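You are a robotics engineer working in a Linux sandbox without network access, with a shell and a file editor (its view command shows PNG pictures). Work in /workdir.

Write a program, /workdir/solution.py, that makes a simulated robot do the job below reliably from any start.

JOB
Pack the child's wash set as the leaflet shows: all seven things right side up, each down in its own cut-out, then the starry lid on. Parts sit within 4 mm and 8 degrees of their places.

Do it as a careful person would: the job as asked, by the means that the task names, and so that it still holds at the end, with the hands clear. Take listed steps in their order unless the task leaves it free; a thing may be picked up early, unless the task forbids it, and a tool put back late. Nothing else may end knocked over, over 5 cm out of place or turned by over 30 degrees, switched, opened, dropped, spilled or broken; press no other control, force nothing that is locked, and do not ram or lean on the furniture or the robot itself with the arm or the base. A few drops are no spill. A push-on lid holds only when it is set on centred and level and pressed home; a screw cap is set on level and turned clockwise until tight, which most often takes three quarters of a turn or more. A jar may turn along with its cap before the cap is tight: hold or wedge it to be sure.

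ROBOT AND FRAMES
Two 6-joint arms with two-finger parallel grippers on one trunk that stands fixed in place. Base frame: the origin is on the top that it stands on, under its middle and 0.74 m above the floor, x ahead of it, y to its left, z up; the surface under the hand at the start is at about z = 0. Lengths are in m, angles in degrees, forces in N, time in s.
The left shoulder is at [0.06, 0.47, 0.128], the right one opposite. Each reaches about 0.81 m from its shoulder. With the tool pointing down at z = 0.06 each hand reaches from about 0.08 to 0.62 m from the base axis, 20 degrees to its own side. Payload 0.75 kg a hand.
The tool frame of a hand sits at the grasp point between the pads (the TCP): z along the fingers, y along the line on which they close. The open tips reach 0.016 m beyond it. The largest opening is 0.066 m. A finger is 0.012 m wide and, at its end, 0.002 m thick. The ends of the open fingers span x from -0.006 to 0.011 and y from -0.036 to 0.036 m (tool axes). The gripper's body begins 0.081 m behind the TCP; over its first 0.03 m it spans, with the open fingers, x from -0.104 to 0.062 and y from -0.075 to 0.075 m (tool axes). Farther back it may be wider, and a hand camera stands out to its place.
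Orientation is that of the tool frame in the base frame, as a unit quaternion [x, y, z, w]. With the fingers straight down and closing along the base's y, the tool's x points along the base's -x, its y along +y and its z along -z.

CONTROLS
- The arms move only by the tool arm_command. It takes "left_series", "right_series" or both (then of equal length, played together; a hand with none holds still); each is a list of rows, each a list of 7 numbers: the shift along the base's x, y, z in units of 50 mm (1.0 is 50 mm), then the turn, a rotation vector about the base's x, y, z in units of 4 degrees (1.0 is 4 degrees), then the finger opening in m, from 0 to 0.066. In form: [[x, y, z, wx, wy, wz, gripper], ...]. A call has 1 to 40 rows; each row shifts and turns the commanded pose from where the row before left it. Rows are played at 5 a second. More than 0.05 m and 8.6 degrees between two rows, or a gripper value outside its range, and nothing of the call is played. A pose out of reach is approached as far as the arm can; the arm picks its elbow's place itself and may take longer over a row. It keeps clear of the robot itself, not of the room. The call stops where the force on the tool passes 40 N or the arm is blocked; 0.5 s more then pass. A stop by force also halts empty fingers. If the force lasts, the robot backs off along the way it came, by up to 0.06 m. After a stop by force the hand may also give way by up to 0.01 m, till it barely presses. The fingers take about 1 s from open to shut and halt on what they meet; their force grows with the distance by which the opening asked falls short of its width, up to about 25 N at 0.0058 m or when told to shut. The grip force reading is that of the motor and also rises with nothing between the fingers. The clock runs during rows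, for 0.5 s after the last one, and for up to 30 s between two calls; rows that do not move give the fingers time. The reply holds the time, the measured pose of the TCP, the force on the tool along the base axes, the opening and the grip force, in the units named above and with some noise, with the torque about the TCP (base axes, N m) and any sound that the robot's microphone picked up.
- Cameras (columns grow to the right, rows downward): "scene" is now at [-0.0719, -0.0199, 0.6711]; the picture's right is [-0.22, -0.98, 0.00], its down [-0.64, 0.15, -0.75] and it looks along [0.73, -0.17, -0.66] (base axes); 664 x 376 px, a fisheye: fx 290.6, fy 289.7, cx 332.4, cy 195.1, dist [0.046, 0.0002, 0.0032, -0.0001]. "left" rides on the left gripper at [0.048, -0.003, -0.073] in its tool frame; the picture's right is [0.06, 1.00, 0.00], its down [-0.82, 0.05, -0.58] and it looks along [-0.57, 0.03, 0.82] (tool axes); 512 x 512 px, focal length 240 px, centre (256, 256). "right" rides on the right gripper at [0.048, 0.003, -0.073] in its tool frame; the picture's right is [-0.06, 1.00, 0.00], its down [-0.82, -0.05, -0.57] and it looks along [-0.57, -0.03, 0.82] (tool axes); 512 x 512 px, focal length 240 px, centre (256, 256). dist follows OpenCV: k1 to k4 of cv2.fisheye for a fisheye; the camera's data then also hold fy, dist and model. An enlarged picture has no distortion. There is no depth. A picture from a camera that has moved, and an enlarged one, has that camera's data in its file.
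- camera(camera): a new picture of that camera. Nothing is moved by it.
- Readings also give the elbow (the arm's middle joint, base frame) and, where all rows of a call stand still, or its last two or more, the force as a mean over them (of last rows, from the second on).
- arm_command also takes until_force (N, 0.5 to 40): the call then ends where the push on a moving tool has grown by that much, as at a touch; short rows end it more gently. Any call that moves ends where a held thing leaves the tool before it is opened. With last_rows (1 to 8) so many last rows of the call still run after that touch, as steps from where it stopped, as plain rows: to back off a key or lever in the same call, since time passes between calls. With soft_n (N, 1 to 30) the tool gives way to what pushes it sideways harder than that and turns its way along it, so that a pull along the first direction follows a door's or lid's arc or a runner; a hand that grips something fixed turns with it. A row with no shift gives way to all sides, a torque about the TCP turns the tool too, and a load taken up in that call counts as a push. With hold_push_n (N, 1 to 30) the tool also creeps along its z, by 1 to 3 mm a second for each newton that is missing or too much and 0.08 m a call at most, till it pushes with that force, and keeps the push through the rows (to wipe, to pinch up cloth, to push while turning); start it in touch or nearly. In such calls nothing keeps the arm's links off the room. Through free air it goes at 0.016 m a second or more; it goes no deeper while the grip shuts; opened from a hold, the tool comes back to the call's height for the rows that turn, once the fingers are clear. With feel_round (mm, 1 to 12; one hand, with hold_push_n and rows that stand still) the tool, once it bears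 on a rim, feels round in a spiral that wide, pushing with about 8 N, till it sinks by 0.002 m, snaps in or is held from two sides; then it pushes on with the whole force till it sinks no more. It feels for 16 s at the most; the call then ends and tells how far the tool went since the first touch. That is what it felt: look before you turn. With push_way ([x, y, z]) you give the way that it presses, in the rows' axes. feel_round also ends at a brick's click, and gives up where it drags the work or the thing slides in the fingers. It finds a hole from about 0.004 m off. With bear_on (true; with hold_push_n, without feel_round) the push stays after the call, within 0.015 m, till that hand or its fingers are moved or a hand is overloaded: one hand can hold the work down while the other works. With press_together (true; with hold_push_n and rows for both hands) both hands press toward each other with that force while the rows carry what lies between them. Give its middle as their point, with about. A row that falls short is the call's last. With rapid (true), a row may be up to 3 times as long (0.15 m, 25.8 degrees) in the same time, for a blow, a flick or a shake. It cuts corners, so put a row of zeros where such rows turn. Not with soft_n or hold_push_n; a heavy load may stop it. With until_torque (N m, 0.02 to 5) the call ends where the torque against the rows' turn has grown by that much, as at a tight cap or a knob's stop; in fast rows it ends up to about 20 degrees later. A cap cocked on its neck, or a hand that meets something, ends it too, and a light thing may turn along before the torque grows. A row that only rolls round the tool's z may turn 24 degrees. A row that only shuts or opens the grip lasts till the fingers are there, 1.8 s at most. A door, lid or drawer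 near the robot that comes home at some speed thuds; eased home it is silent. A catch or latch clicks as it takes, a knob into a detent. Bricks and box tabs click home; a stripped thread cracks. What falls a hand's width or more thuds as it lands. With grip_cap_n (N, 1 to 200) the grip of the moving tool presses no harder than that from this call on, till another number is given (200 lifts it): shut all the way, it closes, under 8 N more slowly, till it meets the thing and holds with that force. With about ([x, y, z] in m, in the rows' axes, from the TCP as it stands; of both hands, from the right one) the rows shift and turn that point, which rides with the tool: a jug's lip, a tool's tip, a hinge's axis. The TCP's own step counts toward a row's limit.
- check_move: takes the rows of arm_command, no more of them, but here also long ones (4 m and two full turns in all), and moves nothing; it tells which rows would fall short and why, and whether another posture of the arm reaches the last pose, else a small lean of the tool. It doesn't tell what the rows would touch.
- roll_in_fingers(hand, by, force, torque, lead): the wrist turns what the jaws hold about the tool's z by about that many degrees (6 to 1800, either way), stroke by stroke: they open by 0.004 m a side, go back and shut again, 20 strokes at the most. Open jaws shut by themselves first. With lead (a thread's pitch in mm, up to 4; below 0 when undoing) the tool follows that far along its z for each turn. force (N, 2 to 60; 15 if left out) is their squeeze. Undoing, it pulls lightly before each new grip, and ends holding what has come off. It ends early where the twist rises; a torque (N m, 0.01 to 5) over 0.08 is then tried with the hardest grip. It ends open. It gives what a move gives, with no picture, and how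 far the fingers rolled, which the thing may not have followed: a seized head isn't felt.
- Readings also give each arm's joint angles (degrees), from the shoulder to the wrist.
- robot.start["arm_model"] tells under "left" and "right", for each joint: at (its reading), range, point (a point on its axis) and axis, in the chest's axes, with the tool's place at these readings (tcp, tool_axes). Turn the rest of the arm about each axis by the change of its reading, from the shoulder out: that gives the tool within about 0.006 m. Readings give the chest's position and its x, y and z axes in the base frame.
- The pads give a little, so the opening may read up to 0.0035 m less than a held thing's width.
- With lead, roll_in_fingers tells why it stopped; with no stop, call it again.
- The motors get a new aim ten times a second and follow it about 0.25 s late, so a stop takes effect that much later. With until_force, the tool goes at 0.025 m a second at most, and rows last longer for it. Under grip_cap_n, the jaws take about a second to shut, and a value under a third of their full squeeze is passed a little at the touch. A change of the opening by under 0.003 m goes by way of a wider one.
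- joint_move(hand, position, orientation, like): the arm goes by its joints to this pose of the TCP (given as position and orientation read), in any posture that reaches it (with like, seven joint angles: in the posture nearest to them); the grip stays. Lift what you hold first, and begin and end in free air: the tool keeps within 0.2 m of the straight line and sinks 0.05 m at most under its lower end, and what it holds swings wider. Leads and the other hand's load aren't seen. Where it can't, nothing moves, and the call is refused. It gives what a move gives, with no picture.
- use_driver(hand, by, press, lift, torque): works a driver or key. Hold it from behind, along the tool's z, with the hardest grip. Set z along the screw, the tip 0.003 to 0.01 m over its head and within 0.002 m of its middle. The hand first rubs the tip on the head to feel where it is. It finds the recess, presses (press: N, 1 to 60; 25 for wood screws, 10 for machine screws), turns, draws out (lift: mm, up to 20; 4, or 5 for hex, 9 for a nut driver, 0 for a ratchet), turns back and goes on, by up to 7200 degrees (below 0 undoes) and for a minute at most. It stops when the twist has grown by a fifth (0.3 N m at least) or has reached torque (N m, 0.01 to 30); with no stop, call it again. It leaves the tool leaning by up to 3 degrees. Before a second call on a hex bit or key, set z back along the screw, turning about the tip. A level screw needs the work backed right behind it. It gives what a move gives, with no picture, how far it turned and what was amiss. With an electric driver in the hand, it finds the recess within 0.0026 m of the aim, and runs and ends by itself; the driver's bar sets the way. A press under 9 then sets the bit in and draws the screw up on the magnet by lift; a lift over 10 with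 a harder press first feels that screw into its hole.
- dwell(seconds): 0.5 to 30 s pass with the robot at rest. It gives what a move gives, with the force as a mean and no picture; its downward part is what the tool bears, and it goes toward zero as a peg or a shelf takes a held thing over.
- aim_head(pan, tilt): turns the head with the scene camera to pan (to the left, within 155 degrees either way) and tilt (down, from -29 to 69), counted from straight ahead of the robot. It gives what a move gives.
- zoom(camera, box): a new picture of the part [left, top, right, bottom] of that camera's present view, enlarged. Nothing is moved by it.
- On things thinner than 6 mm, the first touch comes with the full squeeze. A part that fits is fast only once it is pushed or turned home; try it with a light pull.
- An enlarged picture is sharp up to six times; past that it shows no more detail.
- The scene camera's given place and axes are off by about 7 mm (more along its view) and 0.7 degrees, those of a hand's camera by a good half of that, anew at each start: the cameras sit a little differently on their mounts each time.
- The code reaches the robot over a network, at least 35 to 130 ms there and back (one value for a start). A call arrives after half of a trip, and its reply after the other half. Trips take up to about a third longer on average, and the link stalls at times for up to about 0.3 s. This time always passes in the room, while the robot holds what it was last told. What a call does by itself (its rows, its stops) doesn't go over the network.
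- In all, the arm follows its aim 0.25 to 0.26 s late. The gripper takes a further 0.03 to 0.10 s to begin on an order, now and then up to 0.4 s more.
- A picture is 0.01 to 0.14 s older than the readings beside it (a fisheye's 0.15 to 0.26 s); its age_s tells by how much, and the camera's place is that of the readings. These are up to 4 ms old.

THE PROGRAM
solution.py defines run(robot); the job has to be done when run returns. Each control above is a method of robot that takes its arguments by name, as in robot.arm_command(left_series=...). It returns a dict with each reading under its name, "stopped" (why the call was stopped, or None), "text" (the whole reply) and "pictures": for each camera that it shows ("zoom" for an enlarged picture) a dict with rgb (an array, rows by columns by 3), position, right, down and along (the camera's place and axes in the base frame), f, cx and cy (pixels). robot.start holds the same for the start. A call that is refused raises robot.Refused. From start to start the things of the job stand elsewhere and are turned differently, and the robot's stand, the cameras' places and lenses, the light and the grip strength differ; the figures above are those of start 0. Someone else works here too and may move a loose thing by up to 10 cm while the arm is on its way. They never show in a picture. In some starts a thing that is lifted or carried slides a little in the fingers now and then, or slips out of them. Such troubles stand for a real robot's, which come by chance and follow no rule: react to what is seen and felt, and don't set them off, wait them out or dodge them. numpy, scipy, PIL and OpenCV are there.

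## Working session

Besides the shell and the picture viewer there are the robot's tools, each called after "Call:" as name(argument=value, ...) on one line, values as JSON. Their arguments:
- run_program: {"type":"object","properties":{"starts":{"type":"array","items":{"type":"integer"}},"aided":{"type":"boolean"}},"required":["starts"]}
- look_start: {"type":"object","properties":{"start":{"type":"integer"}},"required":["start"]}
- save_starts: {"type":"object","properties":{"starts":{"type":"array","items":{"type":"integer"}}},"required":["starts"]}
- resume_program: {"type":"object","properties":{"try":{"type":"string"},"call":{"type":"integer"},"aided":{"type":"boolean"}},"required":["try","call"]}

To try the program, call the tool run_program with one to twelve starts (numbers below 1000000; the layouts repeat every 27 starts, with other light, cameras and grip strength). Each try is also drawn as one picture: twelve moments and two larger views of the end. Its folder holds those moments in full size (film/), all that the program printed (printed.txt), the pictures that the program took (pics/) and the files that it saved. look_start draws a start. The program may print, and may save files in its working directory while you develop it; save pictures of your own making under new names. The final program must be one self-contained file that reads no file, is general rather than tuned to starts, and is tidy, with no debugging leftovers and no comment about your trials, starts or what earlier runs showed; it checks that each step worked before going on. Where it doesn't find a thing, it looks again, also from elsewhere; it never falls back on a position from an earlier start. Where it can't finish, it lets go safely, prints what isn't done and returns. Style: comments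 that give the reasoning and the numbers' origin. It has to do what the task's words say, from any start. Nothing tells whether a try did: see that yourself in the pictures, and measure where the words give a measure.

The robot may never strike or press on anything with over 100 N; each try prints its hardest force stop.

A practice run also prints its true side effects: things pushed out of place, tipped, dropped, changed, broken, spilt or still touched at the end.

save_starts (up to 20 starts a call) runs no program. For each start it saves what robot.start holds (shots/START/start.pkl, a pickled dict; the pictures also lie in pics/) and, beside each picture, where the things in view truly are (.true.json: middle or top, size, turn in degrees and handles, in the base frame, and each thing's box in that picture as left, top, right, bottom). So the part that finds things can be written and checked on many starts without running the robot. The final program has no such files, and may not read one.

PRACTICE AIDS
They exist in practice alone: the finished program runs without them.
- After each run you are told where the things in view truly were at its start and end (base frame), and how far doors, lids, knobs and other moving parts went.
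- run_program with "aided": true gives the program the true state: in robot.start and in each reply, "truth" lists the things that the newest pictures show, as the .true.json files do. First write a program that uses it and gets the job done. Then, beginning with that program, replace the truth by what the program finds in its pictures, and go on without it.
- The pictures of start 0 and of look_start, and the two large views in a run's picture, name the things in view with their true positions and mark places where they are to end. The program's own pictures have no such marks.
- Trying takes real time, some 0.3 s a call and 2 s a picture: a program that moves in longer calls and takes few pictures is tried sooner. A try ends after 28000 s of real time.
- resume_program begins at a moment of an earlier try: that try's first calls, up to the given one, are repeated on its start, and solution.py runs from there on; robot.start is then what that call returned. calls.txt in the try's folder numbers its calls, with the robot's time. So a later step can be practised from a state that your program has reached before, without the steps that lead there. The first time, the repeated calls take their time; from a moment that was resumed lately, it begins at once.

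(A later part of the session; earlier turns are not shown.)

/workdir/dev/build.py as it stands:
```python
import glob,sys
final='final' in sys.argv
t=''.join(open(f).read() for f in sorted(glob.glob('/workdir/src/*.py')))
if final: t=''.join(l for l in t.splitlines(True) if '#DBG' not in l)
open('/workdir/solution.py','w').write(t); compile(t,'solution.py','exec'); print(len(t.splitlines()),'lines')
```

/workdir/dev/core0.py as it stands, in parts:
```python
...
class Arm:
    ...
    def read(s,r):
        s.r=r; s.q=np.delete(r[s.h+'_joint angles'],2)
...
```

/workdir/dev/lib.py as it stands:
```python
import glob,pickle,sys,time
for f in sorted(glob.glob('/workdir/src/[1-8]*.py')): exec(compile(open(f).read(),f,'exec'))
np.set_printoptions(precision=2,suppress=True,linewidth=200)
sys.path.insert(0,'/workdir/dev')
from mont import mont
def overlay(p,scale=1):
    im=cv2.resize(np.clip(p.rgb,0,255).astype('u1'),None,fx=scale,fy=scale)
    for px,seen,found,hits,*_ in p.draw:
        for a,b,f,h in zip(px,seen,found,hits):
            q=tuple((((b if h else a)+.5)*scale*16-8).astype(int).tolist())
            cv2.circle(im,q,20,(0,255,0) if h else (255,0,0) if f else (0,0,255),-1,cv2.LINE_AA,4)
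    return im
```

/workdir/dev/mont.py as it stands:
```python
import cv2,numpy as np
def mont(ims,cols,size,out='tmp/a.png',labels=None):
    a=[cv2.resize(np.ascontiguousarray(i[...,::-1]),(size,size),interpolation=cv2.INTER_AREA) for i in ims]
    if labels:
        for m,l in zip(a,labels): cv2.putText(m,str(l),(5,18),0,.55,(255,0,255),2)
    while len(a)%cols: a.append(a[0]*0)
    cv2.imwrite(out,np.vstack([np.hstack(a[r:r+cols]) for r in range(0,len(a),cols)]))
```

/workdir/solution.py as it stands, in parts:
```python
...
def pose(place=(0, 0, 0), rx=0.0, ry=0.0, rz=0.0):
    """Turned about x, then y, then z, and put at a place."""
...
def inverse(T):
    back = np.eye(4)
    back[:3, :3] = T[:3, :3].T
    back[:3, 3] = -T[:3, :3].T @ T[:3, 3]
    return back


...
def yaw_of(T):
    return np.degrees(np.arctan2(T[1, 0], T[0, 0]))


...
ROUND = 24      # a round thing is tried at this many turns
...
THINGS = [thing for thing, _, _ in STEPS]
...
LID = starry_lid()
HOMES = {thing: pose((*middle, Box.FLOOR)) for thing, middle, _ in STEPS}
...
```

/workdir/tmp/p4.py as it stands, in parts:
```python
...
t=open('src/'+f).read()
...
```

Call:
run_program(starts=[76,1107,1096,1026,1076,1038,1084,1104,1065,1015,1071,1081], aided=true)

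```text
start 76: the program ran to its end; ended at 449 s after 296 calls; force stops 0; side effects: none; picture: runs/037_start76/film.png
truly, at the start (base frame, m): wash set box middle [0.297, 0.045, 0.024], turned -89.0 degrees; toothbrush carton middle [0.479, 0.385, 0.011], turned 100.0 degrees; balm tin middle [0.388, 0.397, 0.011], turned 73.0 degrees; tooth gel carton middle [0.37, 0.28, 0.013], turned -107.0 degrees; travel shampoo middle [0.483, 0.021, 0.013], turned 109.0 degrees; honey soap carton middle [0.088, 0.263, 0.012], turned -112.0 degrees; cream tin middle [0.276, 0.315, 0.012], turned 126.0 degrees; bath boat middle [0.566, 0.44, 0.02], turned -41.0 degrees; starry lid middle [0.283, -0.306, 0.024], turned -159.0 degrees; wash set leaflet middle [0.665, 0.114, 0.133], turned -91.0 degrees
truly, at the end (base frame, m): wash set box middle [0.297, 0.045, 0.024], turned -89.0 degrees; toothbrush carton middle [0.363, 0.08, 0.015], turned 91.0 degrees; balm tin middle [0.362, -0.048, 0.015], turned 45.0 degrees; tooth gel carton middle [0.312, 0.105, 0.017], turned -89.0 degrees; travel shampoo middle [0.304, -0.019, 0.017], turned -89.0 degrees; cream tin middle [0.245, 0.049, 0.016], turned 127.0 degrees; bath boat middle [0.244, -0.033, 0.024], turned -89.0 degrees; starry lid middle [0.298, 0.047, 0.054], turned -89.0 degrees; centre column middle [0.23, -0.745, 0.052], turned -90.0 degrees
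Setback: the left arm was stopped: stopped in row 7 (left hand): the held thing left the tool; the commanded pose is now the measured one.
The set is packed and the lid is on.
time 448.6

start 1107: the program ran to its end; ended at 519 s after 307 calls; force stops 0; side effects: none; picture: runs/037_start1107/film.png
truly, at the start (base frame, m): wash set box middle [0.418, -0.062, 0.024], turned -87.0 degrees; toothbrush carton middle [0.31, 0.415, 0.011], turned 171.0 degrees; balm tin middle [0.121, 0.254, 0.011], turned -151.0 degrees; tooth gel carton middle [0.477, 0.36, 0.013], turned -88.0 degrees; travel shampoo middle [0.421, 0.152, 0.013], turned -6.0 degrees; honey soap carton middle [0.274, 0.238, 0.012], turned 13.0 degrees; cream tin middle [0.325, 0.319, 0.012], turned -117.0 degrees; bath boat middle [0.197, -0.02, 0.02], turned -106.0 degrees; starry lid middle [0.323, -0.375, 0.024], turned -155.0 degrees; wash set leaflet middle [0.646, -0.046, 0.133], turned -89.0 degrees
truly, at the end (base frame, m): wash set box middle [0.424, -0.062, 0.024], turned -87.0 degrees; toothbrush carton middle [0.491, -0.025, 0.015], turned 93.0 degrees; balm tin middle [0.491, -0.153, 0.015], turned -103.0 degrees; tooth gel carton middle [0.436, -0.002, 0.017], turned -87.0 degrees; travel shampoo middle [0.434, -0.126, 0.017], turned -87.0 degrees; honey soap carton middle [0.369, 0.017, 0.016], turned -87.0 degrees; cream tin middle [0.373, -0.061, 0.016], turned -176.0 degrees; starry lid middle [0.426, -0.06, 0.054], turned -87.0 degrees
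The set is packed and the lid is on.
time 518.7

start 1096: the program ran to its end; ended at 499 s after 317 calls; force stops 0; side effects: none; picture: runs/037_start1096/film.png
truly, at the start (base frame, m): wash set box middle [0.325, -0.041, 0.024], turned -1.0 degrees; toothbrush carton middle [0.457, 0.206, 0.011], turned 80.0 degrees; balm tin middle [0.296, 0.231, 0.011], turned 29.0 degrees; tooth gel carton middle [0.554, 0.414, 0.013], turned -42.0 degrees; travel shampoo middle [0.204, 0.403, 0.013], turned 51.0 degrees; honey soap carton middle [0.597, 0.229, 0.012], turned -108.0 degrees; cream tin middle [0.333, 0.354, 0.012], turned 99.0 degrees; bath boat middle [0.369, 0.155, 0.02], turned 47.0 degrees; starry lid middle [0.31, -0.345, 0.024], turned 106.0 degrees; wash set leaflet middle [0.604, -0.06, 0.133], turned -90.0 degrees
truly, at the end (base frame, m): wash set box middle [0.326, -0.035, 0.024], turned -1.0 degrees; tooth gel carton middle [0.266, -0.021, 0.017], turned -1.0 degrees; travel shampoo middle [0.389, -0.032, 0.017], turned -1.0 degrees; honey soap carton middle [0.243, -0.087, 0.016], turned -1.0 degrees; cream tin middle [0.322, -0.087, 0.016], turned 52.0 degrees; starry lid middle [0.328, -0.034, 0.054], turned -1.0 degrees
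The set is packed and the lid is on.
time 499.0

start 1026: the program ran to its end; ended at 469 s after 297 calls; force stops 0; side effects: none; picture: runs/037_start1026/film.png
truly, at the start (base frame, m): wash set box middle [0.418, -0.062, 0.024], turned -87.0 degrees; toothbrush carton middle [0.31, 0.415, 0.011], turned 171.0 degrees; balm tin middle [0.121, 0.254, 0.011], turned -151.0 degrees; tooth gel carton middle [0.477, 0.36, 0.013], turned -88.0 degrees; travel shampoo middle [0.421, 0.152, 0.013], turned -6.0 degrees; honey soap carton middle [0.274, 0.238, 0.012], turned 13.0 degrees; cream tin middle [0.325, 0.319, 0.012], turned -117.0 degrees; bath boat middle [0.197, -0.02, 0.02], turned -106.0 degrees; starry lid middle [0.323, -0.375, 0.024], turned -155.0 degrees; wash set leaflet middle [0.646, -0.046, 0.133], turned -89.0 degrees
truly, at the end (base frame, m): wash set box middle [0.425, -0.064, 0.024], turned -87.0 degrees; toothbrush carton middle [0.489, -0.027, 0.015], turned 93.0 degrees; balm tin middle [0.492, -0.154, 0.015], turned 14.0 degrees; tooth gel carton middle [0.436, -0.004, 0.017], turned -87.0 degrees; travel shampoo middle [0.435, -0.126, 0.017], turned -87.0 degrees; honey soap carton middle [0.369, 0.015, 0.016], turned -87.0 degrees; cream tin middle [0.373, -0.064, 0.016], turned 174.0 degrees; starry lid middle [0.425, -0.062, 0.054], turned -87.0 degrees
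The set is packed and the lid is on.
time 468.9

start 1076: the program ran to its end; ended at 469 s after 282 calls; force stops 0; side effects: none; picture: runs/037_start1076/film.png
truly, at the start (base frame, m): wash set box middle [0.261, -0.048, 0.024], turned 164.0 degrees; toothbrush carton middle [0.568, 0.184, 0.011], turned -179.0 degrees; balm tin middle [0.432, 0.365, 0.011], turned -164.0 degrees; tooth gel carton middle [0.328, 0.23, 0.013], turned -128.0 degrees; travel shampoo middle [0.496, 0.045, 0.013], turned 62.0 degrees; honey soap carton middle [0.241, 0.38, 0.012], turned -39.0 degrees; cream tin middle [0.151, 0.182, 0.012], turned 119.0 degrees; bath boat middle [0.502, 0.377, 0.02], turned -135.0 degrees; starry lid middle [0.316, -0.365, 0.024], turned -99.0 degrees; wash set leaflet middle [0.662, -0.091, 0.133], turned -89.0 degrees
truly, at the end (base frame, m): wash set box middle [0.264, -0.047, 0.024], turned 165.0 degrees; toothbrush carton middle [0.278, -0.121, 0.015], turned -15.0 degrees; balm tin middle [0.155, -0.083, 0.015], turned -117.0 degrees; tooth gel carton middle [0.317, -0.077, 0.017], turned -15.0 degrees; travel shampoo middle [0.2, -0.037, 0.017], turned 165.0 degrees; honey soap carton middle [0.356, -0.018, 0.016], turned 165.0 degrees; cream tin middle [0.278, 0.003, 0.016], turned 87.0 degrees; bath boat middle [0.204, 0.028, 0.024], turned 165.0 degrees; starry lid middle [0.264, -0.046, 0.054], turned 165.0 degrees
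Setback: I can't make out how the toothbrush carton lies.
The set is packed and the lid is on.
time 469.0

start 1038: the program ran to its end; ended at 473 s after 292 calls; force stops 0; side effects: none; picture: runs/037_start1038/film.png
truly, at the start (base frame, m): wash set box middle [0.329, -0.028, 0.024], turned -105.0 degrees; toothbrush carton middle [0.526, -0.022, 0.011], turned -86.0 degrees; balm tin middle [0.433, 0.418, 0.011], turned -67.0 degrees; tooth gel carton middle [0.547, 0.378, 0.013], turned 68.0 degrees; travel shampoo middle [0.454, 0.315, 0.013], turned 87.0 degrees; honey soap carton middle [0.34, 0.309, 0.012], turned -83.0 degrees; cream tin middle [0.492, 0.204, 0.012], turned -49.0 degrees; bath boat middle [0.131, 0.223, 0.02], turned 80.0 degrees; starry lid middle [0.36, -0.389, 0.024], turned -56.0 degrees; wash set leaflet middle [0.66, -0.011, 0.133], turned -91.0 degrees
truly, at the end (base frame, m): wash set box middle [0.334, -0.031, 0.024], turned -105.0 degrees; toothbrush carton middle [0.407, -0.015, 0.015], turned -104.0 degrees; balm tin middle [0.372, -0.139, 0.015], turned 99.0 degrees; travel shampoo middle [0.325, -0.093, 0.017], turned -104.0 degrees; cream tin middle [0.285, -0.015, 0.016], turned -63.0 degrees; bath boat middle [0.26, -0.091, 0.024], turned -105.0 degrees; starry lid middle [0.334, -0.029, 0.054], turned -105.0 degrees
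The set is packed and the lid is on.
time 472.5

start 1084: the program ran to its end; ended at 446 s after 309 calls; force stops 0; side effects: none; picture: runs/037_start1084/film.png
truly, at the start (base frame, m): wash set box middle [0.38, 0.017, 0.024], turned -9.0 degrees; toothbrush carton middle [0.504, 0.343, 0.011], turned 90.0 degrees; balm tin middle [0.171, 0.043, 0.011], turned 56.0 degrees; tooth gel carton middle [0.407, 0.335, 0.013], turned -159.0 degrees; travel shampoo middle [0.419, 0.212, 0.013], turned 134.0 degrees; honey soap carton middle [0.246, 0.347, 0.012], turned -167.0 degrees; cream tin middle [0.291, 0.192, 0.012], turned 12.0 degrees; bath boat middle [0.357, 0.443, 0.02], turned -51.0 degrees; starry lid middle [0.307, -0.333, 0.024], turned 33.0 degrees; wash set leaflet middle [0.649, 0.052, 0.133], turned -90.0 degrees
truly, at the end (base frame, m): wash set box middle [0.381, 0.012, 0.024], turned -9.0 degrees; tooth gel carton middle [0.323, 0.037, 0.017], turned 171.0 degrees; travel shampoo middle [0.444, 0.009, 0.017], turned -9.0 degrees; honey soap carton middle [0.291, -0.025, 0.016], turned -9.0 degrees; cream tin middle [0.369, -0.039, 0.016], turned -27.0 degrees; starry lid middle [0.382, 0.013, 0.054], turned -9.0 degrees; centre column middle [0.23, -0.795, 0.052], turned -90.0 degrees
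Setback: the left arm was stopped: stopped in row 7 (left hand): the held thing left the tool; the commanded pose is now the measured one.
Setback: the left arm was stopped: stopped in row 3 (left hand): the held thing left the tool; the commanded pose is now the measured one.
The set is packed and the lid is on.
time 445.7

start 1104: the program ran to its end; ended at 394 s after 277 calls; force stops 0; side effects: none; picture: runs/037_start1104/film.png
truly, at the start (base frame, m): wash set box middle [0.238, 0.072, 0.024], turned 110.0 degrees; toothbrush carton middle [0.459, 0.503, 0.011], turned -16.0 degrees; balm tin middle [0.377, 0.378, 0.011], turned -21.0 degrees; tooth gel carton middle [0.386, 0.298, 0.013], turned 33.0 degrees; travel shampoo middle [0.426, 0.151, 0.013], turned -92.0 degrees; honey soap carton middle [0.597, 0.34, 0.012], turned 126.0 degrees; cream tin middle [0.255, 0.452, 0.012], turned 95.0 degrees; bath boat middle [0.269, 0.346, 0.02], turned 134.0 degrees; starry lid middle [0.32, -0.334, 0.024], turned -19.0 degrees; wash set leaflet middle [0.649, 0.07, 0.133], turned -90.0 degrees
truly, at the end (base frame, m): wash set box middle [0.237, 0.07, 0.024], turned 110.0 degrees; toothbrush carton middle [0.186, 0.014, 0.015], turned 111.0 degrees; balm tin middle [0.145, 0.135, 0.015], turned -34.0 degrees; tooth gel carton middle [0.245, 0.009, 0.017], turned -69.0 degrees; travel shampoo middle [0.21, 0.129, 0.017], turned 110.0 degrees; honey soap carton middle [0.314, 0.011, 0.016], turned 110.0 degrees; cream tin middle [0.287, 0.085, 0.016], turned 91.0 degrees; bath boat middle [0.261, 0.161, 0.024], turned 111.0 degrees; starry lid middle [0.237, 0.07, 0.054], turned 110.0 degrees; centre column middle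 [0.23, -0.745, 0.052], turned -90.0 degrees
Setback: I lost sight of the toothbrush carton.
The set is packed and the lid is on.
time 393.8

start 1065: the program ran to its end; ended at 447 s after 294 calls; force stops 0; side effects: none; picture: runs/037_start1065/film.png
truly, at the start (base frame, m): wash set box middle [0.329, -0.028, 0.024], turned -105.0 degrees; toothbrush carton middle [0.526, -0.022, 0.011], turned -86.0 degrees; balm tin middle [0.433, 0.418, 0.011], turned -67.0 degrees; tooth gel carton middle [0.547, 0.378, 0.013], turned 68.0 degrees; travel shampoo middle [0.454, 0.315, 0.013], turned 87.0 degrees; honey soap carton middle [0.34, 0.31, 0.012], turned -83.0 degrees; cream tin middle [0.492, 0.204, 0.012], turned -49.0 degrees; bath boat middle [0.131, 0.223, 0.02], turned 80.0 degrees; starry lid middle [0.36, -0.389, 0.024], turned -56.0 degrees; wash set leaflet middle [0.66, -0.011, 0.133], turned -91.0 degrees
truly, at the end (base frame, m): wash set box middle [0.332, -0.029, 0.024], turned -105.0 degrees; toothbrush carton middle [0.404, -0.014, 0.015], turned -105.0 degrees; balm tin middle [0.368, -0.135, 0.015], turned -4.0 degrees; tooth gel carton middle [0.361, 0.025, 0.017], turned -105.0 degrees; travel shampoo middle [0.321, -0.093, 0.017], turned -106.0 degrees; honey soap carton middle [0.304, 0.063, 0.016], turned -105.0 degrees; cream tin middle [0.283, -0.013, 0.016], turned -39.0 degrees; bath boat middle [0.26, -0.09, 0.024], turned -105.0 degrees; starry lid middle [0.333, -0.028, 0.054], turned -105.0 degrees
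Setback: I lost sight of the cream tin.
The set is packed and the lid is on.
time 446.9

start 1015: the program ran to its end; ended at 477 s after 308 calls; force stops 0; side effects: none; picture: runs/037_start1015/film.png
truly, at the start (base frame, m): wash set box middle [0.325, -0.041, 0.024], turned -1.0 degrees; toothbrush carton middle [0.457, 0.206, 0.011], turned 80.0 degrees; balm tin middle [0.296, 0.231, 0.011], turned 29.0 degrees; tooth gel carton middle [0.554, 0.414, 0.013], turned -42.0 degrees; travel shampoo middle [0.204, 0.403, 0.013], turned 51.0 degrees; honey soap carton middle [0.597, 0.229, 0.012], turned -108.0 degrees; cream tin middle [0.333, 0.354, 0.012], turned 99.0 degrees; bath boat middle [0.369, 0.155, 0.02], turned 47.0 degrees; starry lid middle [0.31, -0.345, 0.024], turned 106.0 degrees; wash set leaflet middle [0.604, -0.06, 0.133], turned -90.0 degrees
truly, at the end (base frame, m): wash set box middle [0.328, -0.036, 0.024], turned -2.0 degrees; tooth gel carton middle [0.269, -0.021, 0.017], turned -2.0 degrees; travel shampoo middle [0.391, -0.031, 0.017], turned -2.0 degrees; honey soap carton middle [0.244, -0.087, 0.016], turned 178.0 degrees; cream tin middle [0.324, -0.088, 0.016], turned 66.0 degrees; starry lid middle [0.329, -0.035, 0.054], turned -2.0 degrees
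The set is packed and the lid is on.
time 477.1

start 1071: the program ran to its end; ended at 491 s after 325 calls; force stops 0; side effects: none; picture: runs/037_start1071/film.png
truly, at the start (base frame, m): wash set box middle [0.211, -0.105, 0.024], turned 3.0 degrees; toothbrush carton middle [0.373, 0.201, 0.011], turned -57.0 degrees; balm tin middle [0.285, 0.223, 0.011], turned 1.0 degrees; tooth gel carton middle [0.442, 0.41, 0.013], turned 59.0 degrees; travel shampoo middle [0.077, 0.113, 0.013], turned -99.0 degrees; honey soap carton middle [0.154, 0.292, 0.012], turned 84.0 degrees; cream tin middle [0.17, 0.054, 0.012], turned 101.0 degrees; bath boat middle [0.407, 0.0, 0.02], turned 65.0 degrees; starry lid middle [0.417, -0.409, 0.024], turned -134.0 degrees; wash set leaflet middle [0.601, 0.016, 0.133], turned -81.0 degrees
truly, at the end (base frame, m): wash set box middle [0.215, -0.093, 0.024], turned 3.0 degrees; toothbrush carton middle [0.18, -0.029, 0.015], turned 3.0 degrees; balm tin middle [0.304, -0.027, 0.015], turned -9.0 degrees; tooth gel carton middle [0.154, -0.083, 0.017], turned 3.0 degrees; cream tin middle [0.214, -0.146, 0.016], turned 43.0 degrees; bath boat middle [0.294, -0.146, 0.024], turned 2.0 degrees; starry lid middle [0.214, -0.092, 0.054], turned 3.0 degrees
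The set is packed and the lid is on.
time 491.2

start 1081: the program ran to its end; ended at 469 s after 310 calls; force stops 0; side effects: none; picture: runs/037_start1081/film.png
truly, at the start (base frame, m): wash set box middle [0.297, -0.016, 0.024], turned 7.0 degrees; toothbrush carton middle [0.575, 0.303, 0.011], turned -92.0 degrees; balm tin middle [0.176, 0.385, 0.011], turned 147.0 degrees; tooth gel carton middle [0.526, 0.452, 0.013], turned -131.0 degrees; travel shampoo middle [0.392, 0.193, 0.013], turned -98.0 degrees; honey soap carton middle [0.315, 0.195, 0.012], turned 99.0 degrees; cream tin middle [0.505, 0.142, 0.012], turned 179.0 degrees; bath boat middle [0.365, 0.282, 0.02], turned -3.0 degrees; starry lid middle [0.309, -0.361, 0.024], turned -101.0 degrees; wash set leaflet middle [0.656, -0.045, 0.133], turned -91.0 degrees
truly, at the end (base frame, m): wash set box middle [0.3, -0.024, 0.024], turned 7.0 degrees; tooth gel carton middle [0.239, -0.016, 0.017], turned -173.0 degrees; travel shampoo middle [0.361, -0.009, 0.017], turned 7.0 degrees; honey soap carton middle [0.224, -0.086, 0.016], turned 7.0 degrees; cream tin middle [0.303, -0.077, 0.016], turned 141.0 degrees; starry lid middle [0.301, -0.023, 0.054], turned 7.0 degrees
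The set is packed and the lid is on.
time 468.9
```

```bash
cd /workdir; wc -l solution.py; grep -c "def find_fingertips(self, opening)" solution.py; grep -v -E "settle|search (lid|box|b|c|s|tooth gel)" runs/037_start1076/log.txt | head -34 | cut -c1-170; grep -h -E " fingers (left|right)" runs/037_start*/log.txt | awk '{print $4}' | sort -n | tr '\n' ' '
```

```text
2248 solution.py
1
   0.9 travel left [300.0 380.0 300.0] gap 11.46 of 8 rows 10
   4.8 travel right [300.0 -420.0 300.0] gap 92.54 of 8 rows 13
   9.9 fingers left 1.00 [3.2 -1.2 2.1 0.1 0.2 0.5] [1.0 1.0 1.1]
   9.9 leaflet [560.0 -101.5 1.5] 0.81
   9.9 leaflet [570.5 -101.5 1.5] 0.82
   9.9 edges {'left': np.float64(560.0), 'far': np.float64(783.0), 'right': np.float64(635.0)} correction [11.3 -10.8 -9.6 -0.3 -0.8 0.6]
   9.9 search toothbrush carton 0.74 0.83 152 [571.1 174.7 10.8] -179.47 tilt 0.23
   9.9 travel left [236.3 14.9 200.0] gap 24.09 of 8 rows 18
  25.2 level left 0.70 0.78 572
  25.2 travel left [300.0 380.0 300.0] gap 25.21 of 8 rows 18
  30.7 search toothbrush carton 0.74 0.77 142 [571.2 174.9 10.8] -179.53 tilt 0.30
  30.7    error [3.7 -6.4 2.0] [0.5 -0.8 -0.4]
  36.5 fingers right 0.99 [2.9 -0.8 2.3 0.1 0.1 -0.3] [0.9 1.0 1.1]
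  36.5 search toothbrush carton 0.73 0.76 139 [571.2 174.9 10.8] -179.54 tilt 0.27
  36.5 travel right [230.4 -122.4 200.0] gap 127.81 of 8 rows 15
  47.7 level right 0.80 0.97 724
  47.7 travel right [300.0 -420.0 300.0] gap 134.72 of 8 rows 15
  52.3 search toothbrush carton 0.73 0.79 146 [571.2 174.9 10.7] -179.52 tilt 0.30
  52.3    error [-4.5 -3.1 2.0] [2.3 0.4 -0.9]
  52.3 search toothbrush carton 0.73 0.78 144 [571.2 174.9 10.8] -179.53 tilt 0.29
  52.3 MOVE toothbrush carton left 0.25 False lean 7.80 opening 40 goal [100.0 120.0 0.0 0.0 0.0 90.0]
  52.3 travel left [549.5 174.4 94.3] gap 28.68 of 8 rows 14
  70.4 sight toothbrush carton 0.53 0.64 105 [16.5 -17.1 -1.2 -3.2 -0.2 -0.4]
  70.4 MOVE toothbrush carton left 0.23 False lean 8.32 opening 40 goal [100.0 120.0 0.0 0.0 0.0 90.0]
  70.4 travel left [532.9 186.3 95.2] gap 40.53 of 8 rows 2
  77.5 sight toothbrush carton 0.59 0.60 56 [18.9 -2.8 -2.4 -0.1 -0.0 -0.0]
  77.5 MOVE toothbrush carton left 0.12 False lean 3.56 opening 40 goal [100.0 120.0 0.0 0.0 0.0 90.0]
  77.5 travel left [516.3 189.0 94.4] gap 45.72 of 8 rows 3
  84.3 sight toothbrush carton 0.72 0.56 52 [32.8 0.7 1.8 -0.0 -0.2 0.0]
  84.3 SETBACK I can't make out how the toothbrush carton lies
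  84.3 travel left [300.0 380.0 300.0] gap 27.67 of 8 rows 14
  88.7 search toothbrush carton 0.72 0.69 47 [481.1 190.6 11.0] -179.32 tilt 0.01
  88.7 MOVE toothbrush carton left 0.11 False lean 0.01 opening 40 goal [100.0 120.0 0.0 0.0 0.0 90.0]
  88.7 travel left [461.6 190.4 93.0] gap 28.68 of 8 rows 13
0.89 0.92 0.96 0.96 0.96 0.97 0.98 0.99 0.99 0.99 0.99 0.99 1.00 1.00 1.00 1.00 1.00 1.00 1.00 1.00 1.00 1.00 1.00 1.00 
```

```bash
cd /workdir; python3 dev/build.py final; cp -r src hist/src11; cp solution.py hist/final2.py; grep -n -i -E "DBG|note\(|pickle|open\(|truth" solution.py; awk 'length>120{print FNR": "length}' solution.py; md5sum solution.py
```

```text
2202 lines
0fa1d6b9a6bb237bd8ea2aa905197687  solution.py
```

Call:
run_program(starts=[27,28,29,30,31,32,33,34,35,36,37,38])

```text
start 27: the program ran to its end; ended at 548 s after 334 calls; force stops 0; side effects: none; picture: runs/038_start27/film.png
truly, at the start (base frame, m): wash set box middle [0.418, -0.062, 0.024], turned -87.0 degrees; toothbrush carton middle [0.31, 0.415, 0.011], turned 171.0 degrees; balm tin middle [0.121, 0.254, 0.011], turned -151.0 degrees; tooth gel carton middle [0.477, 0.36, 0.013], turned -88.0 degrees; travel shampoo middle [0.421, 0.152, 0.013], turned -6.0 degrees; honey soap carton middle [0.274, 0.238, 0.012], turned 13.0 degrees; cream tin middle [0.325, 0.319, 0.012], turned -117.0 degrees; bath boat middle [0.197, -0.02, 0.02], turned -106.0 degrees; starry lid middle [0.323, -0.375, 0.024], turned -155.0 degrees; wash set leaflet middle [0.646, -0.046, 0.133], turned -89.0 degrees
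truly, at the end (base frame, m): wash set box middle [0.428, -0.063, 0.024], turned -87.0 degrees; toothbrush carton middle [0.493, -0.026, 0.015], turned 92.0 degrees; balm tin middle [0.497, -0.153, 0.015], turned 179.0 degrees; tooth gel carton middle [0.439, -0.002, 0.017], turned -87.0 degrees; travel shampoo middle [0.437, -0.127, 0.017], turned -87.0 degrees; honey soap carton middle [0.372, 0.016, 0.016], turned -87.0 degrees; cream tin middle [0.375, -0.062, 0.016], turned 156.0 degrees; starry lid middle [0.429, -0.062, 0.054], turned -87.0 degrees
Setback: the shampoo isn't where it was.
The set is packed and the lid is on.

start 28: the program ran to its end; ended at 503 s after 316 calls; force stops 0; side effects: none; picture: runs/038_start28/film.png
truly, at the start (base frame, m): wash set box middle [0.297, -0.016, 0.024], turned 7.0 degrees; toothbrush carton middle [0.575, 0.303, 0.011], turned -92.0 degrees; balm tin middle [0.175, 0.386, 0.011], turned 147.0 degrees; tooth gel carton middle [0.526, 0.452, 0.013], turned -131.0 degrees; travel shampoo middle [0.392, 0.193, 0.013], turned -98.0 degrees; honey soap carton middle [0.315, 0.195, 0.012], turned 99.0 degrees; cream tin middle [0.505, 0.142, 0.012], turned 179.0 degrees; bath boat middle [0.365, 0.282, 0.02], turned -3.0 degrees; starry lid middle [0.309, -0.361, 0.024], turned -101.0 degrees; wash set leaflet middle [0.656, -0.045, 0.133], turned -91.0 degrees
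truly, at the end (base frame, m): wash set box middle [0.298, -0.018, 0.024], turned 8.0 degrees; tooth gel carton middle [0.236, -0.012, 0.017], turned -173.0 degrees; travel shampoo middle [0.361, -0.004, 0.017], turned 8.0 degrees; honey soap carton middle [0.223, -0.082, 0.016], turned 7.0 degrees; cream tin middle [0.301, -0.07, 0.016], turned 142.0 degrees; starry lid middle [0.299, -0.016, 0.054], turned 8.0 degrees
Setback: the left arm was stopped: stopped in row 7 (left hand): the held thing left the tool; the commanded pose is now the measured one.
The set is packed and the lid is on.

start 29: the program ran to its end; ended at 432 s after 274 calls; force stops 0; side effects: none; picture: runs/038_start29/film.png
truly, at the start (base frame, m): wash set box middle [0.366, 0.057, 0.024], turned 90.0 degrees; toothbrush carton middle [0.555, 0.46, 0.011], turned 129.0 degrees; balm tin middle [0.24, 0.262, 0.011], turned 17.0 degrees; tooth gel carton middle [0.377, 0.551, 0.013], turned 116.0 degrees; travel shampoo middle [0.475, 0.274, 0.013], turned 67.0 degrees; honey soap carton middle [0.333, 0.44, 0.012], turned -89.0 degrees; cream tin middle [0.28, 0.343, 0.012], turned 162.0 degrees; bath boat middle [0.197, 0.124, 0.02], turned 73.0 degrees; starry lid middle [0.222, -0.232, 0.024], turned -16.0 degrees; wash set leaflet middle [0.645, 0.057, 0.133], turned -86.0 degrees
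truly, at the end (base frame, m): wash set box middle [0.369, 0.055, 0.024], turned 90.0 degrees; toothbrush carton middle [0.302, 0.023, 0.015], turned 89.0 degrees; balm tin middle [0.306, 0.15, 0.015], turned 17.0 degrees; tooth gel carton middle [0.356, -0.006, 0.017], turned -91.0 degrees; travel shampoo middle [0.365, 0.12, 0.017], turned 90.0 degrees; honey soap carton middle [0.42, -0.027, 0.016], turned -90.0 degrees; cream tin middle [0.42, 0.051, 0.016], turned 163.0 degrees; bath boat middle [0.425, 0.133, 0.024], turned 90.0 degrees; starry lid middle [0.369, 0.057, 0.054], turned 90.0 degrees; centre column middle [0.23, -0.745, 0.052], turned -90.0 degrees
Setback: I lost sight of the soap carton.
The set is packed and the lid is on.

start 30: the program ran to its end; ended at 382 s after 245 calls; force stops 0; side effects: none; picture: runs/038_start30/film.png
truly, at the start (base frame, m): wash set box middle [0.211, 0.038, 0.024], turned 13.0 degrees; toothbrush carton middle [0.427, 0.299, 0.011], turned -67.0 degrees; balm tin middle [0.447, 0.095, 0.011], turned 115.0 degrees; tooth gel carton middle [0.336, 0.42, 0.013], turned -84.0 degrees; travel shampoo middle [0.331, 0.236, 0.013], turned -94.0 degrees; honey soap carton middle [0.542, 0.364, 0.012], turned 148.0 degrees; cream tin middle [0.067, 0.302, 0.012], turned -123.0 degrees; bath boat middle [0.146, 0.234, 0.02], turned -68.0 degrees; starry lid middle [0.423, -0.307, 0.024], turned 78.0 degrees; wash set leaflet middle [0.595, 0.082, 0.133], turned -89.0 degrees
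truly, at the end (base frame, m): wash set box middle [0.213, 0.036, 0.024], turned 13.0 degrees; toothbrush carton middle [0.164, 0.093, 0.015], turned 13.0 degrees; balm tin middle [0.29, 0.117, 0.015], turned 128.0 degrees; tooth gel carton middle [0.15, 0.036, 0.017], turned 13.0 degrees; travel shampoo middle [0.273, 0.056, 0.017], turned 13.0 degrees; cream tin middle [0.221, -0.017, 0.016], turned -127.0 degrees; bath boat middle [0.3, -0.002, 0.024], turned 13.0 degrees; starry lid middle [0.214, 0.037, 0.054], turned 13.0 degrees
The set is packed and the lid is on.

start 31: the program ran to its end; ended at 394 s after 266 calls; force stops 0; side effects: none; picture: runs/038_start31/film.png
truly, at the start (base frame, m): wash set box middle [0.38, 0.017, 0.024], turned -9.0 degrees; toothbrush carton middle [0.504, 0.343, 0.011], turned 90.0 degrees; balm tin middle [0.171, 0.043, 0.011], turned 56.0 degrees; tooth gel carton middle [0.407, 0.335, 0.013], turned -159.0 degrees; travel shampoo middle [0.419, 0.212, 0.013], turned 134.0 degrees; honey soap carton middle [0.246, 0.347, 0.012], turned -167.0 degrees; cream tin middle [0.291, 0.192, 0.012], turned 12.0 degrees; bath boat middle [0.357, 0.443, 0.02], turned -51.0 degrees; starry lid middle [0.307, -0.333, 0.024], turned 33.0 degrees; wash set leaflet middle [0.649, 0.052, 0.133], turned -90.0 degrees
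truly, at the end (base frame, m): wash set box middle [0.382, 0.016, 0.024], turned -9.0 degrees; tooth gel carton middle [0.325, 0.04, 0.017], turned 171.0 degrees; travel shampoo middle [0.446, 0.012, 0.017], turned -9.0 degrees; honey soap carton middle [0.291, -0.021, 0.016], turned 171.0 degrees; cream tin middle [0.37, -0.034, 0.016], turned -27.0 degrees; starry lid middle [0.383, 0.018, 0.054], turned -9.0 degrees
The set is packed and the lid is on.

start 32: the program ran to its end; ended at 464 s after 272 calls; force stops 0; side effects: none; picture: runs/038_start32/film.png
truly, at the start (base frame, m): wash set box middle [0.371, 0.053, 0.024], turned 180.0 degrees; toothbrush carton middle [0.55, 0.368, 0.011], turned -142.0 degrees; balm tin middle [0.142, 0.086, 0.011], turned 5.0 degrees; tooth gel carton middle [0.359, 0.417, 0.013], turned -56.0 degrees; travel shampoo middle [0.363, 0.277, 0.013], turned -104.0 degrees; honey soap carton middle [0.343, 0.528, 0.012], turned 143.0 degrees; cream tin middle [0.245, 0.228, 0.012], turned -98.0 degrees; bath boat middle [0.253, 0.438, 0.02], turned 71.0 degrees; starry lid middle [0.251, -0.233, 0.024], turned 143.0 degrees; wash set leaflet middle [0.655, 0.055, 0.133], turned -91.0 degrees
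truly, at the end (base frame, m): wash set box middle [0.371, 0.044, 0.024], turned -179.0 degrees; toothbrush carton middle [0.405, -0.021, 0.015], turned -180.0 degrees; balm tin middle [0.276, -0.021, 0.015], turned 70.0 degrees; tooth gel carton middle [0.431, 0.03, 0.017], turned 1.0 degrees; travel shampoo middle [0.306, 0.039, 0.017], turned -179.0 degrees; honey soap carton middle [0.454, 0.097, 0.016], turned -179.0 degrees; cream tin middle [0.373, 0.097, 0.016], turned -127.0 degrees; bath boat middle [0.292, 0.098, 0.024], turned -180.0 degrees; starry lid middle [0.372, 0.045, 0.054], turned -179.0 degrees; centre column middle [0.23, -0.745, 0.052], turned -90.0 degrees
Setback: I lost sight of the balm tin.
Setback: the balm tin isn't where it was.
Setback: the balm tin isn't down in its place.
Setback: the soap carton isn't down in its place.
The set is packed and the lid is on.

start 33: the program ran to its end; ended at 418 s after 254 calls; force stops 0; side effects: none; picture: runs/038_start33/film.png
truly, at the start (base frame, m): wash set box middle [0.333, 0.002, 0.024], turned -89.0 degrees; toothbrush carton middle [0.496, 0.316, 0.011], turned -33.0 degrees; balm tin middle [0.5, 0.104, 0.011], turned -79.0 degrees; tooth gel carton middle [0.32, 0.301, 0.013], turned -102.0 degrees; travel shampoo middle [0.353, 0.186, 0.013], turned -170.0 degrees; honey soap carton middle [0.132, 0.122, 0.012], turned -147.0 degrees; cream tin middle [0.19, 0.217, 0.012], turned -112.0 degrees; bath boat middle [0.501, -0.114, 0.02], turned 23.0 degrees; starry lid middle [0.324, -0.391, 0.024], turned -47.0 degrees; wash set leaflet middle [0.661, -0.049, 0.133], turned -89.0 degrees
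truly, at the end (base frame, m): wash set box middle [0.336, 0.0, 0.024], turned -89.0 degrees; toothbrush carton middle [0.403, 0.034, 0.015], turned -89.0 degrees; balm tin middle [0.402, -0.091, 0.015], turned -138.0 degrees; tooth gel carton middle [0.349, 0.061, 0.017], turned -89.0 degrees; travel shampoo middle [0.343, -0.062, 0.017], turned -89.0 degrees; honey soap carton middle [0.284, 0.08, 0.016], turned 91.0 degrees; cream tin middle [0.285, 0.004, 0.016], turned -84.0 degrees; bath boat middle [0.281, -0.077, 0.024], turned -89.0 degrees; starry lid middle [0.337, 0.002, 0.054], turned -89.0 degrees
Setback: I lost sight of the balm tin.
The set is packed and the lid is on.

start 34: the program ran to its end; ended at 420 s after 275 calls; force stops 0; side effects: none; picture: runs/038_start34/film.png
truly, at the start (base frame, m): wash set box middle [0.373, 0.015, 0.024], turned 180.0 degrees; toothbrush carton middle [0.514, 0.237, 0.011], turned 89.0 degrees; balm tin middle [0.269, 0.331, 0.011], turned 69.0 degrees; tooth gel carton middle [0.562, 0.442, 0.013], turned -14.0 degrees; travel shampoo middle [0.26, 0.224, 0.013], turned -40.0 degrees; honey soap carton middle [0.391, 0.399, 0.012], turned 13.0 degrees; cream tin middle [0.153, 0.132, 0.012], turned 85.0 degrees; bath boat middle [0.286, 0.428, 0.02], turned -79.0 degrees; starry lid middle [0.3, -0.235, 0.024], turned -179.0 degrees; wash set leaflet middle [0.65, 0.054, 0.133], turned -89.0 degrees
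truly, at the end (base frame, m): wash set box middle [0.375, 0.011, 0.024], turned -179.0 degrees; toothbrush carton middle [0.408, -0.057, 0.015], turned 0.0 degrees; balm tin middle [0.28, -0.052, 0.015], turned 12.0 degrees; tooth gel carton middle [0.434, -0.003, 0.017], turned 1.0 degrees; travel shampoo middle [0.311, 0.005, 0.017], turned -179.0 degrees; honey soap carton middle [0.456, 0.062, 0.016], turned 0.0 degrees; cream tin middle [0.378, 0.063, 0.016], turned 70.0 degrees; bath boat middle [0.297, 0.066, 0.024], turned -180.0 degrees; starry lid middle [0.375, 0.012, 0.054], turned -179.0 degrees; centre column middle [0.23, -0.745, 0.052], turned -90.0 degrees
The set is packed and the lid is on.

start 35: the program ran to its end; ended at 384 s after 258 calls; force stops 0; side effects: none; picture: runs/038_start35/film.png
truly, at the start (base frame, m): wash set box middle [0.238, 0.05, 0.024], turned 75.0 degrees; toothbrush carton middle [0.455, 0.22, 0.011], turned 116.0 degrees; balm tin middle [0.122, 0.298, 0.011], turned -37.0 degrees; tooth gel carton middle [0.291, 0.538, 0.013], turned -159.0 degrees; travel shampoo middle [0.28, 0.268, 0.013], turned -151.0 degrees; honey soap carton middle [0.461, 0.443, 0.012], turned -161.0 degrees; cream tin middle [0.228, 0.41, 0.012], turned -10.0 degrees; bath boat middle [0.606, 0.336, 0.02], turned -129.0 degrees; starry lid middle [0.33, -0.315, 0.024], turned -33.0 degrees; centre column middle [0.23, -0.745, 0.052], turned -90.0 degrees; carousel leaflet middle [0.459, -0.835, 0.133], turned -90.0 degrees
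truly, at the end (base frame, m): wash set box middle [0.239, 0.047, 0.024], turned 75.0 degrees; toothbrush carton middle [0.166, 0.032, 0.015], turned 75.0 degrees; balm tin middle [0.202, 0.154, 0.015], turned -24.0 degrees; tooth gel carton middle [0.211, -0.008, 0.017], turned 75.0 degrees; travel shampoo middle [0.251, 0.11, 0.017], turned 75.0 degrees; honey soap carton middle [0.267, -0.044, 0.016], turned 75.0 degrees; cream tin middle [0.289, 0.031, 0.016], turned 81.0 degrees; bath boat middle [0.311, 0.109, 0.024], turned 76.0 degrees; starry lid middle [0.24, 0.048, 0.054], turned 75.0 degrees; centre column middle [0.23, -0.745, 0.052], turned -90.0 degrees
Setback: the cream tin isn't where it was.
The set is packed and the lid is on.

start 36: the program ran to its end; ended at 541 s after 348 calls; force stops 0; side effects: none; picture: runs/038_start36/film.png
truly, at the start (base frame, m): wash set box middle [0.304, 0.032, 0.024], turned -4.0 degrees; toothbrush carton middle [0.49, 0.444, 0.011], turned 5.0 degrees; balm tin middle [0.204, 0.316, 0.011], turned -107.0 degrees; tooth gel carton middle [0.304, 0.476, 0.013], turned -15.0 degrees; travel shampoo middle [0.514, 0.078, 0.013], turned 101.0 degrees; honey soap carton middle [0.276, 0.268, 0.012], turned -170.0 degrees; cream tin middle [0.333, 0.344, 0.012], turned 175.0 degrees; bath boat middle [0.457, 0.221, 0.02], turned -128.0 degrees; starry lid middle [0.322, -0.32, 0.024], turned 140.0 degrees; wash set leaflet middle [0.656, -0.03, 0.133], turned -90.0 degrees
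truly, at the end (base frame, m): wash set box middle [0.308, 0.016, 0.024], turned -3.0 degrees; toothbrush carton middle [0.279, 0.084, 0.015], turned -3.0 degrees; balm tin middle [0.404, 0.076, 0.015], turned 166.0 degrees; travel shampoo middle [0.373, 0.02, 0.017], turned -3.0 degrees; cream tin middle [0.302, -0.035, 0.016], turned 119.0 degrees; bath boat middle [0.383, -0.042, 0.024], turned -3.0 degrees; starry lid middle [0.31, 0.018, 0.054], turned -3.0 degrees; centre column middle [0.23, -0.745, 0.052], turned -90.0 degrees
Setback: the left arm was stopped: stopped in row 12 (left hand): the held thing left the tool; the commanded pose is now the measured one.
Setback: the fingers closed to 48 mm on the soap carton.
The set is packed and the lid is on.

start 37: the program ran to its end; ended at 596 s after 358 calls; force stops 0; side effects: none; picture: runs/038_start37/film.png
truly, at the start (base frame, m): wash set box middle [0.38, -0.075, 0.024], turned 13.0 degrees; toothbrush carton middle [0.506, 0.204, 0.011], turned 85.0 degrees; balm tin middle [0.113, -0.018, 0.011], turned -171.0 degrees; tooth gel carton middle [0.266, 0.369, 0.013], turned 178.0 degrees; travel shampoo middle [0.401, 0.126, 0.013], turned -49.0 degrees; honey soap carton middle [0.279, 0.158, 0.012], turned 151.0 degrees; cream tin middle [0.295, 0.252, 0.012], turned -161.0 degrees; bath boat middle [0.583, 0.263, 0.02], turned 164.0 degrees; starry lid middle [0.351, -0.394, 0.024], turned -38.0 degrees; wash set leaflet middle [0.649, -0.03, 0.133], turned -90.0 degrees
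truly, at the end (base frame, m): wash set box middle [0.381, -0.074, 0.024], turned 13.0 degrees; toothbrush carton middle [0.335, -0.017, 0.015], turned -167.0 degrees; travel shampoo middle [0.443, -0.054, 0.017], turned 13.0 degrees; honey soap carton middle [0.314, -0.144, 0.016], turned -167.0 degrees; bath boat middle [0.468, -0.11, 0.024], turned 13.0 degrees; starry lid middle [0.382, -0.072, 0.054], turned 13.0 degrees
The set is packed and the lid is on.

start 38: the program ran to its end; ended at 421 s after 273 calls; force stops 0; side effects: none; picture: runs/038_start38/film.png
truly, at the start (base frame, m): wash set box middle [0.275, -0.018, 0.024], turned -91.0 degrees; toothbrush carton middle [0.626, 0.213, 0.011], turned 4.0 degrees; balm tin middle [0.199, 0.352, 0.011], turned 115.0 degrees; tooth gel carton middle [0.339, 0.335, 0.013], turned -100.0 degrees; travel shampoo middle [0.334, 0.433, 0.013], turned 176.0 degrees; honey soap carton middle [0.492, 0.409, 0.012], turned 119.0 degrees; cream tin middle [0.204, 0.244, 0.012], turned 17.0 degrees; bath boat middle [0.379, 0.192, 0.02], turned -46.0 degrees; starry lid middle [0.313, -0.343, 0.024], turned -78.0 degrees; wash set leaflet middle [0.61, -0.123, 0.133], turned -92.0 degrees
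truly, at the end (base frame, m): wash set box middle [0.278, -0.019, 0.024], turned -92.0 degrees; toothbrush carton middle [0.346, 0.012, 0.015], turned -91.0 degrees; balm tin middle [0.338, -0.116, 0.015], turned -141.0 degrees; tooth gel carton middle [0.294, 0.041, 0.017], turned -92.0 degrees; travel shampoo middle [0.282, -0.084, 0.017], turned -92.0 degrees; cream tin middle [0.225, -0.014, 0.016], turned 45.0 degrees; bath boat middle [0.22, -0.094, 0.024], turned -92.0 degrees; starry lid middle [0.279, -0.019, 0.054], turned -92.0 degrees
The set is packed and the lid is on.
```

```bash
cd /workdir; md5sum solution.py; ls runs/038_start36 runs/038_start36/film; cat > tmp/ends38.txt <<'E'
27 box 428 -63 -87|0 493 -26 15 92|1 497 -153 15 179|2 439 -2 17 -87|3 437 -127 17 -87|4 372 16 16 -87|5 375 -62 16 156|7 429 -62 54 -87
28 box 298 -18 8|2 236 -12 17 -173|3 361 -4 17 8|4 223 -82 16 7|5 301 -70 16 142|7 299 -16 54 8
29 box 369 55 90|0 302 23 15 89|1 306 150 15 17|2 356 -6 17 -91|3 365 120 17 90|4 420 -27 16 -90|5 420 51 16 163|6 425 133 24 90|7 369 57 54 90
30 box 213 36 13|0 164 93 15 13|1 290 117 15 128|2 150 36 17 13|3 273 56 17 13|5 221 -17 16 -127|6 300 -2 24 13|7 214 37 54 13
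31 box 382 16 -9|2 325 40 17 171|3 446 12 17 -9|4 291 -21 16 171|5 370 -34 16 -27|7 383 18 54 -9
32 box 371 44 -179|0 405 -21 15 -180|1 276 -21 15 70|2 431 30 17 1|3 306 39 17 -179|4 454 97 16 -179|5 373 97 16 -127|6 292 98 24 -180|7 372 45 54 -179
33 box 336 0 -89|0 403 34 15 -89|1 402 -91 15 -138|2 349 61 17 -89|3 343 -62 17 -89|4 284 80 16 91|5 285 4 16 -84|6 281 -77 24 -89|7 337 2 54 -89
34 box 375 11 -179|0 408 -57 15 0|1 280 -52 15 12|2 434 -3 17 1|3 311 5 17 -179|4 456 62 16 0|5 378 63 16 70|6 297 66 24 -180|7 375 12 54 -179
35 box 239 47 75|0 166 32 15 75|1 202 154 15 -24|2 211 -8 17 75|3 251 110 17 75|4 267 -44 16 75|5 289 31 16 81|6 311 109 24 76|7 240 48 54 75
36 box 308 16 -3|0 279 84 15 -3|1 404 76 15 166|3 373 20 17 -3|5 302 -35 16 119|6 383 -42 24 -3|7 310 18 54 -3
37 box 381 -74 13|0 335 -17 15 -167|3 443 -54 17 13|4 314 -144 16 -167|6 468 -110 24 13|7 382 -72 54 13
38 box 278 -19 -92|0 346 12 15 -91|1 338 -116 15 -141|2 294 41 17 -92|3 282 -84 17 -92|5 225 -14 16 45|6 220 -94 24 -92|7 279 -19 54 -92
E
cat > tmp/chk.py <<'E'
exec(open('dev/lib.py').read())
A=THINGS+[LID]; Z=[15,15,17,17,16,16,24,54]
for l in open(sys.argv[1]):
    p=l.strip().split('|'); s,_,x,y,a=p[0].split(); B=pose((float(x),float(y),0),rz=float(a)); d=[];e=[];z=[];seen=[]
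    for q in p[1:]:
        i,x,y,h,a=map(int,q.split()); t=A[i]; off=inverse(B@HOMES[t])@pose((x,y,0),rz=a); turn=360/t.turns
        d.append(np.linalg.norm(off[:2,3])); e.append(0 if t.turns==ROUND else abs((yaw_of(off)+turn/2)%turn-turn/2)); z.append(abs(h-Z[i])); seen.append(i)
    print(s,'worst mm %.1f deg %.0f height %d'%(max(d),max(e),max(z)),'not listed:',[t.name for i,t in enumerate(A) if i not in seen])
E
python3 tmp/chk.py tmp/ends38.txt; tail -42 runs/038_start28/calls.txt | tr '\n' ';'; ls runs/038_start28/pics/*.png | sed 's/.*\///' | sort -n | tail -16 | tr '\n' ' '
```

```text
0fa1d6b9a6bb237bd8ea2aa905197687  solution.py
runs/038_start36:
calls.txt
film
film.png
pics
printed.txt
solution.py

runs/038_start36/film:
00_0s.png
01_24s.png
02_58s.png
03_78s.png
04_106s.png
05_138s.png
06_174s.png
07_231s.png
08_288s.png
09_350s.png
10_435s.png
11_541s.png
27 worst mm 1.4 deg 1 height 0 not listed: ['bath boat']
28 worst mm 2.2 deg 1 height 0 not listed: ['toothbrush carton', 'balm tin', 'bath boat']
29 worst mm 2.2 deg 1 height 0 not listed: []
30 worst mm 2.0 deg 0 height 0 not listed: ['soap carton']
31 worst mm 2.4 deg 0 height 0 not listed: ['toothbrush carton', 'balm tin', 'bath boat']
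32 worst mm 2.4 deg 1 height 0 not listed: []
33 worst mm 2.3 deg 0 height 0 not listed: []
34 worst mm 2.7 deg 1 height 0 not listed: []
35 worst mm 2.1 deg 1 height 0 not listed: []
36 worst mm 2.8 deg 0 height 0 not listed: ['tooth gel carton', 'soap carton']
37 worst mm 2.2 deg 0 height 0 not listed: ['balm tin', 'tooth gel carton', 'cream tin']
38 worst mm 1.2 deg 1 height 0 not listed: ['soap carton']
275 441.0 s zoom;276 444.6 s arm_command;277 444.7 s zoom;278 448.1 s arm_command;279 449.3 s arm_command;280 451.1 s arm_command;281 451.2 s zoom;282 458.6 s arm_command;283 458.7 s zoom;284 458.9 s zoom;285 460.5 s zoom;286 464.1 s arm_command;287 464.2 s zoom;288 466.1 s arm_command;289 467.3 s arm_command;290 468.6 s arm_command;291 469.8 s arm_command;292 469.9 s zoom;293 471.4 s arm_command;294 472.6 s arm_command;295 472.7 s zoom;296 474.0 s arm_command;297 475.2 s arm_command;298 477.2 s arm_command;299 481.9 s arm_command;300 482.0 s zoom;301 483.3 s arm_command;302 484.6 s arm_command;303 485.8 s arm_command;304 487.0 s arm_command;305 488.2 s arm_command;306 488.3 s zoom;307 489.6 s arm_command;308 490.8 s arm_command;309 490.9 s zoom;310 493.3 s arm_command;311 493.4 s zoom;312 495.0 s arm_command;313 496.2 s arm_command;314 497.6 s arm_command;315 502.8 s arm_command;316 502.9 s zoom;304_zoom.png 308_zoom.png 311_zoom.png 313_zoom.png 317_zoom.png 320_zoom.png 321_zoom.png 322_zoom.png 324_zoom.png 329_zoom.png 332_zoom.png 337_zoom.png 344_zoom.png 347_zoom.png 349_zoom.png 354_zoom.png 
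```

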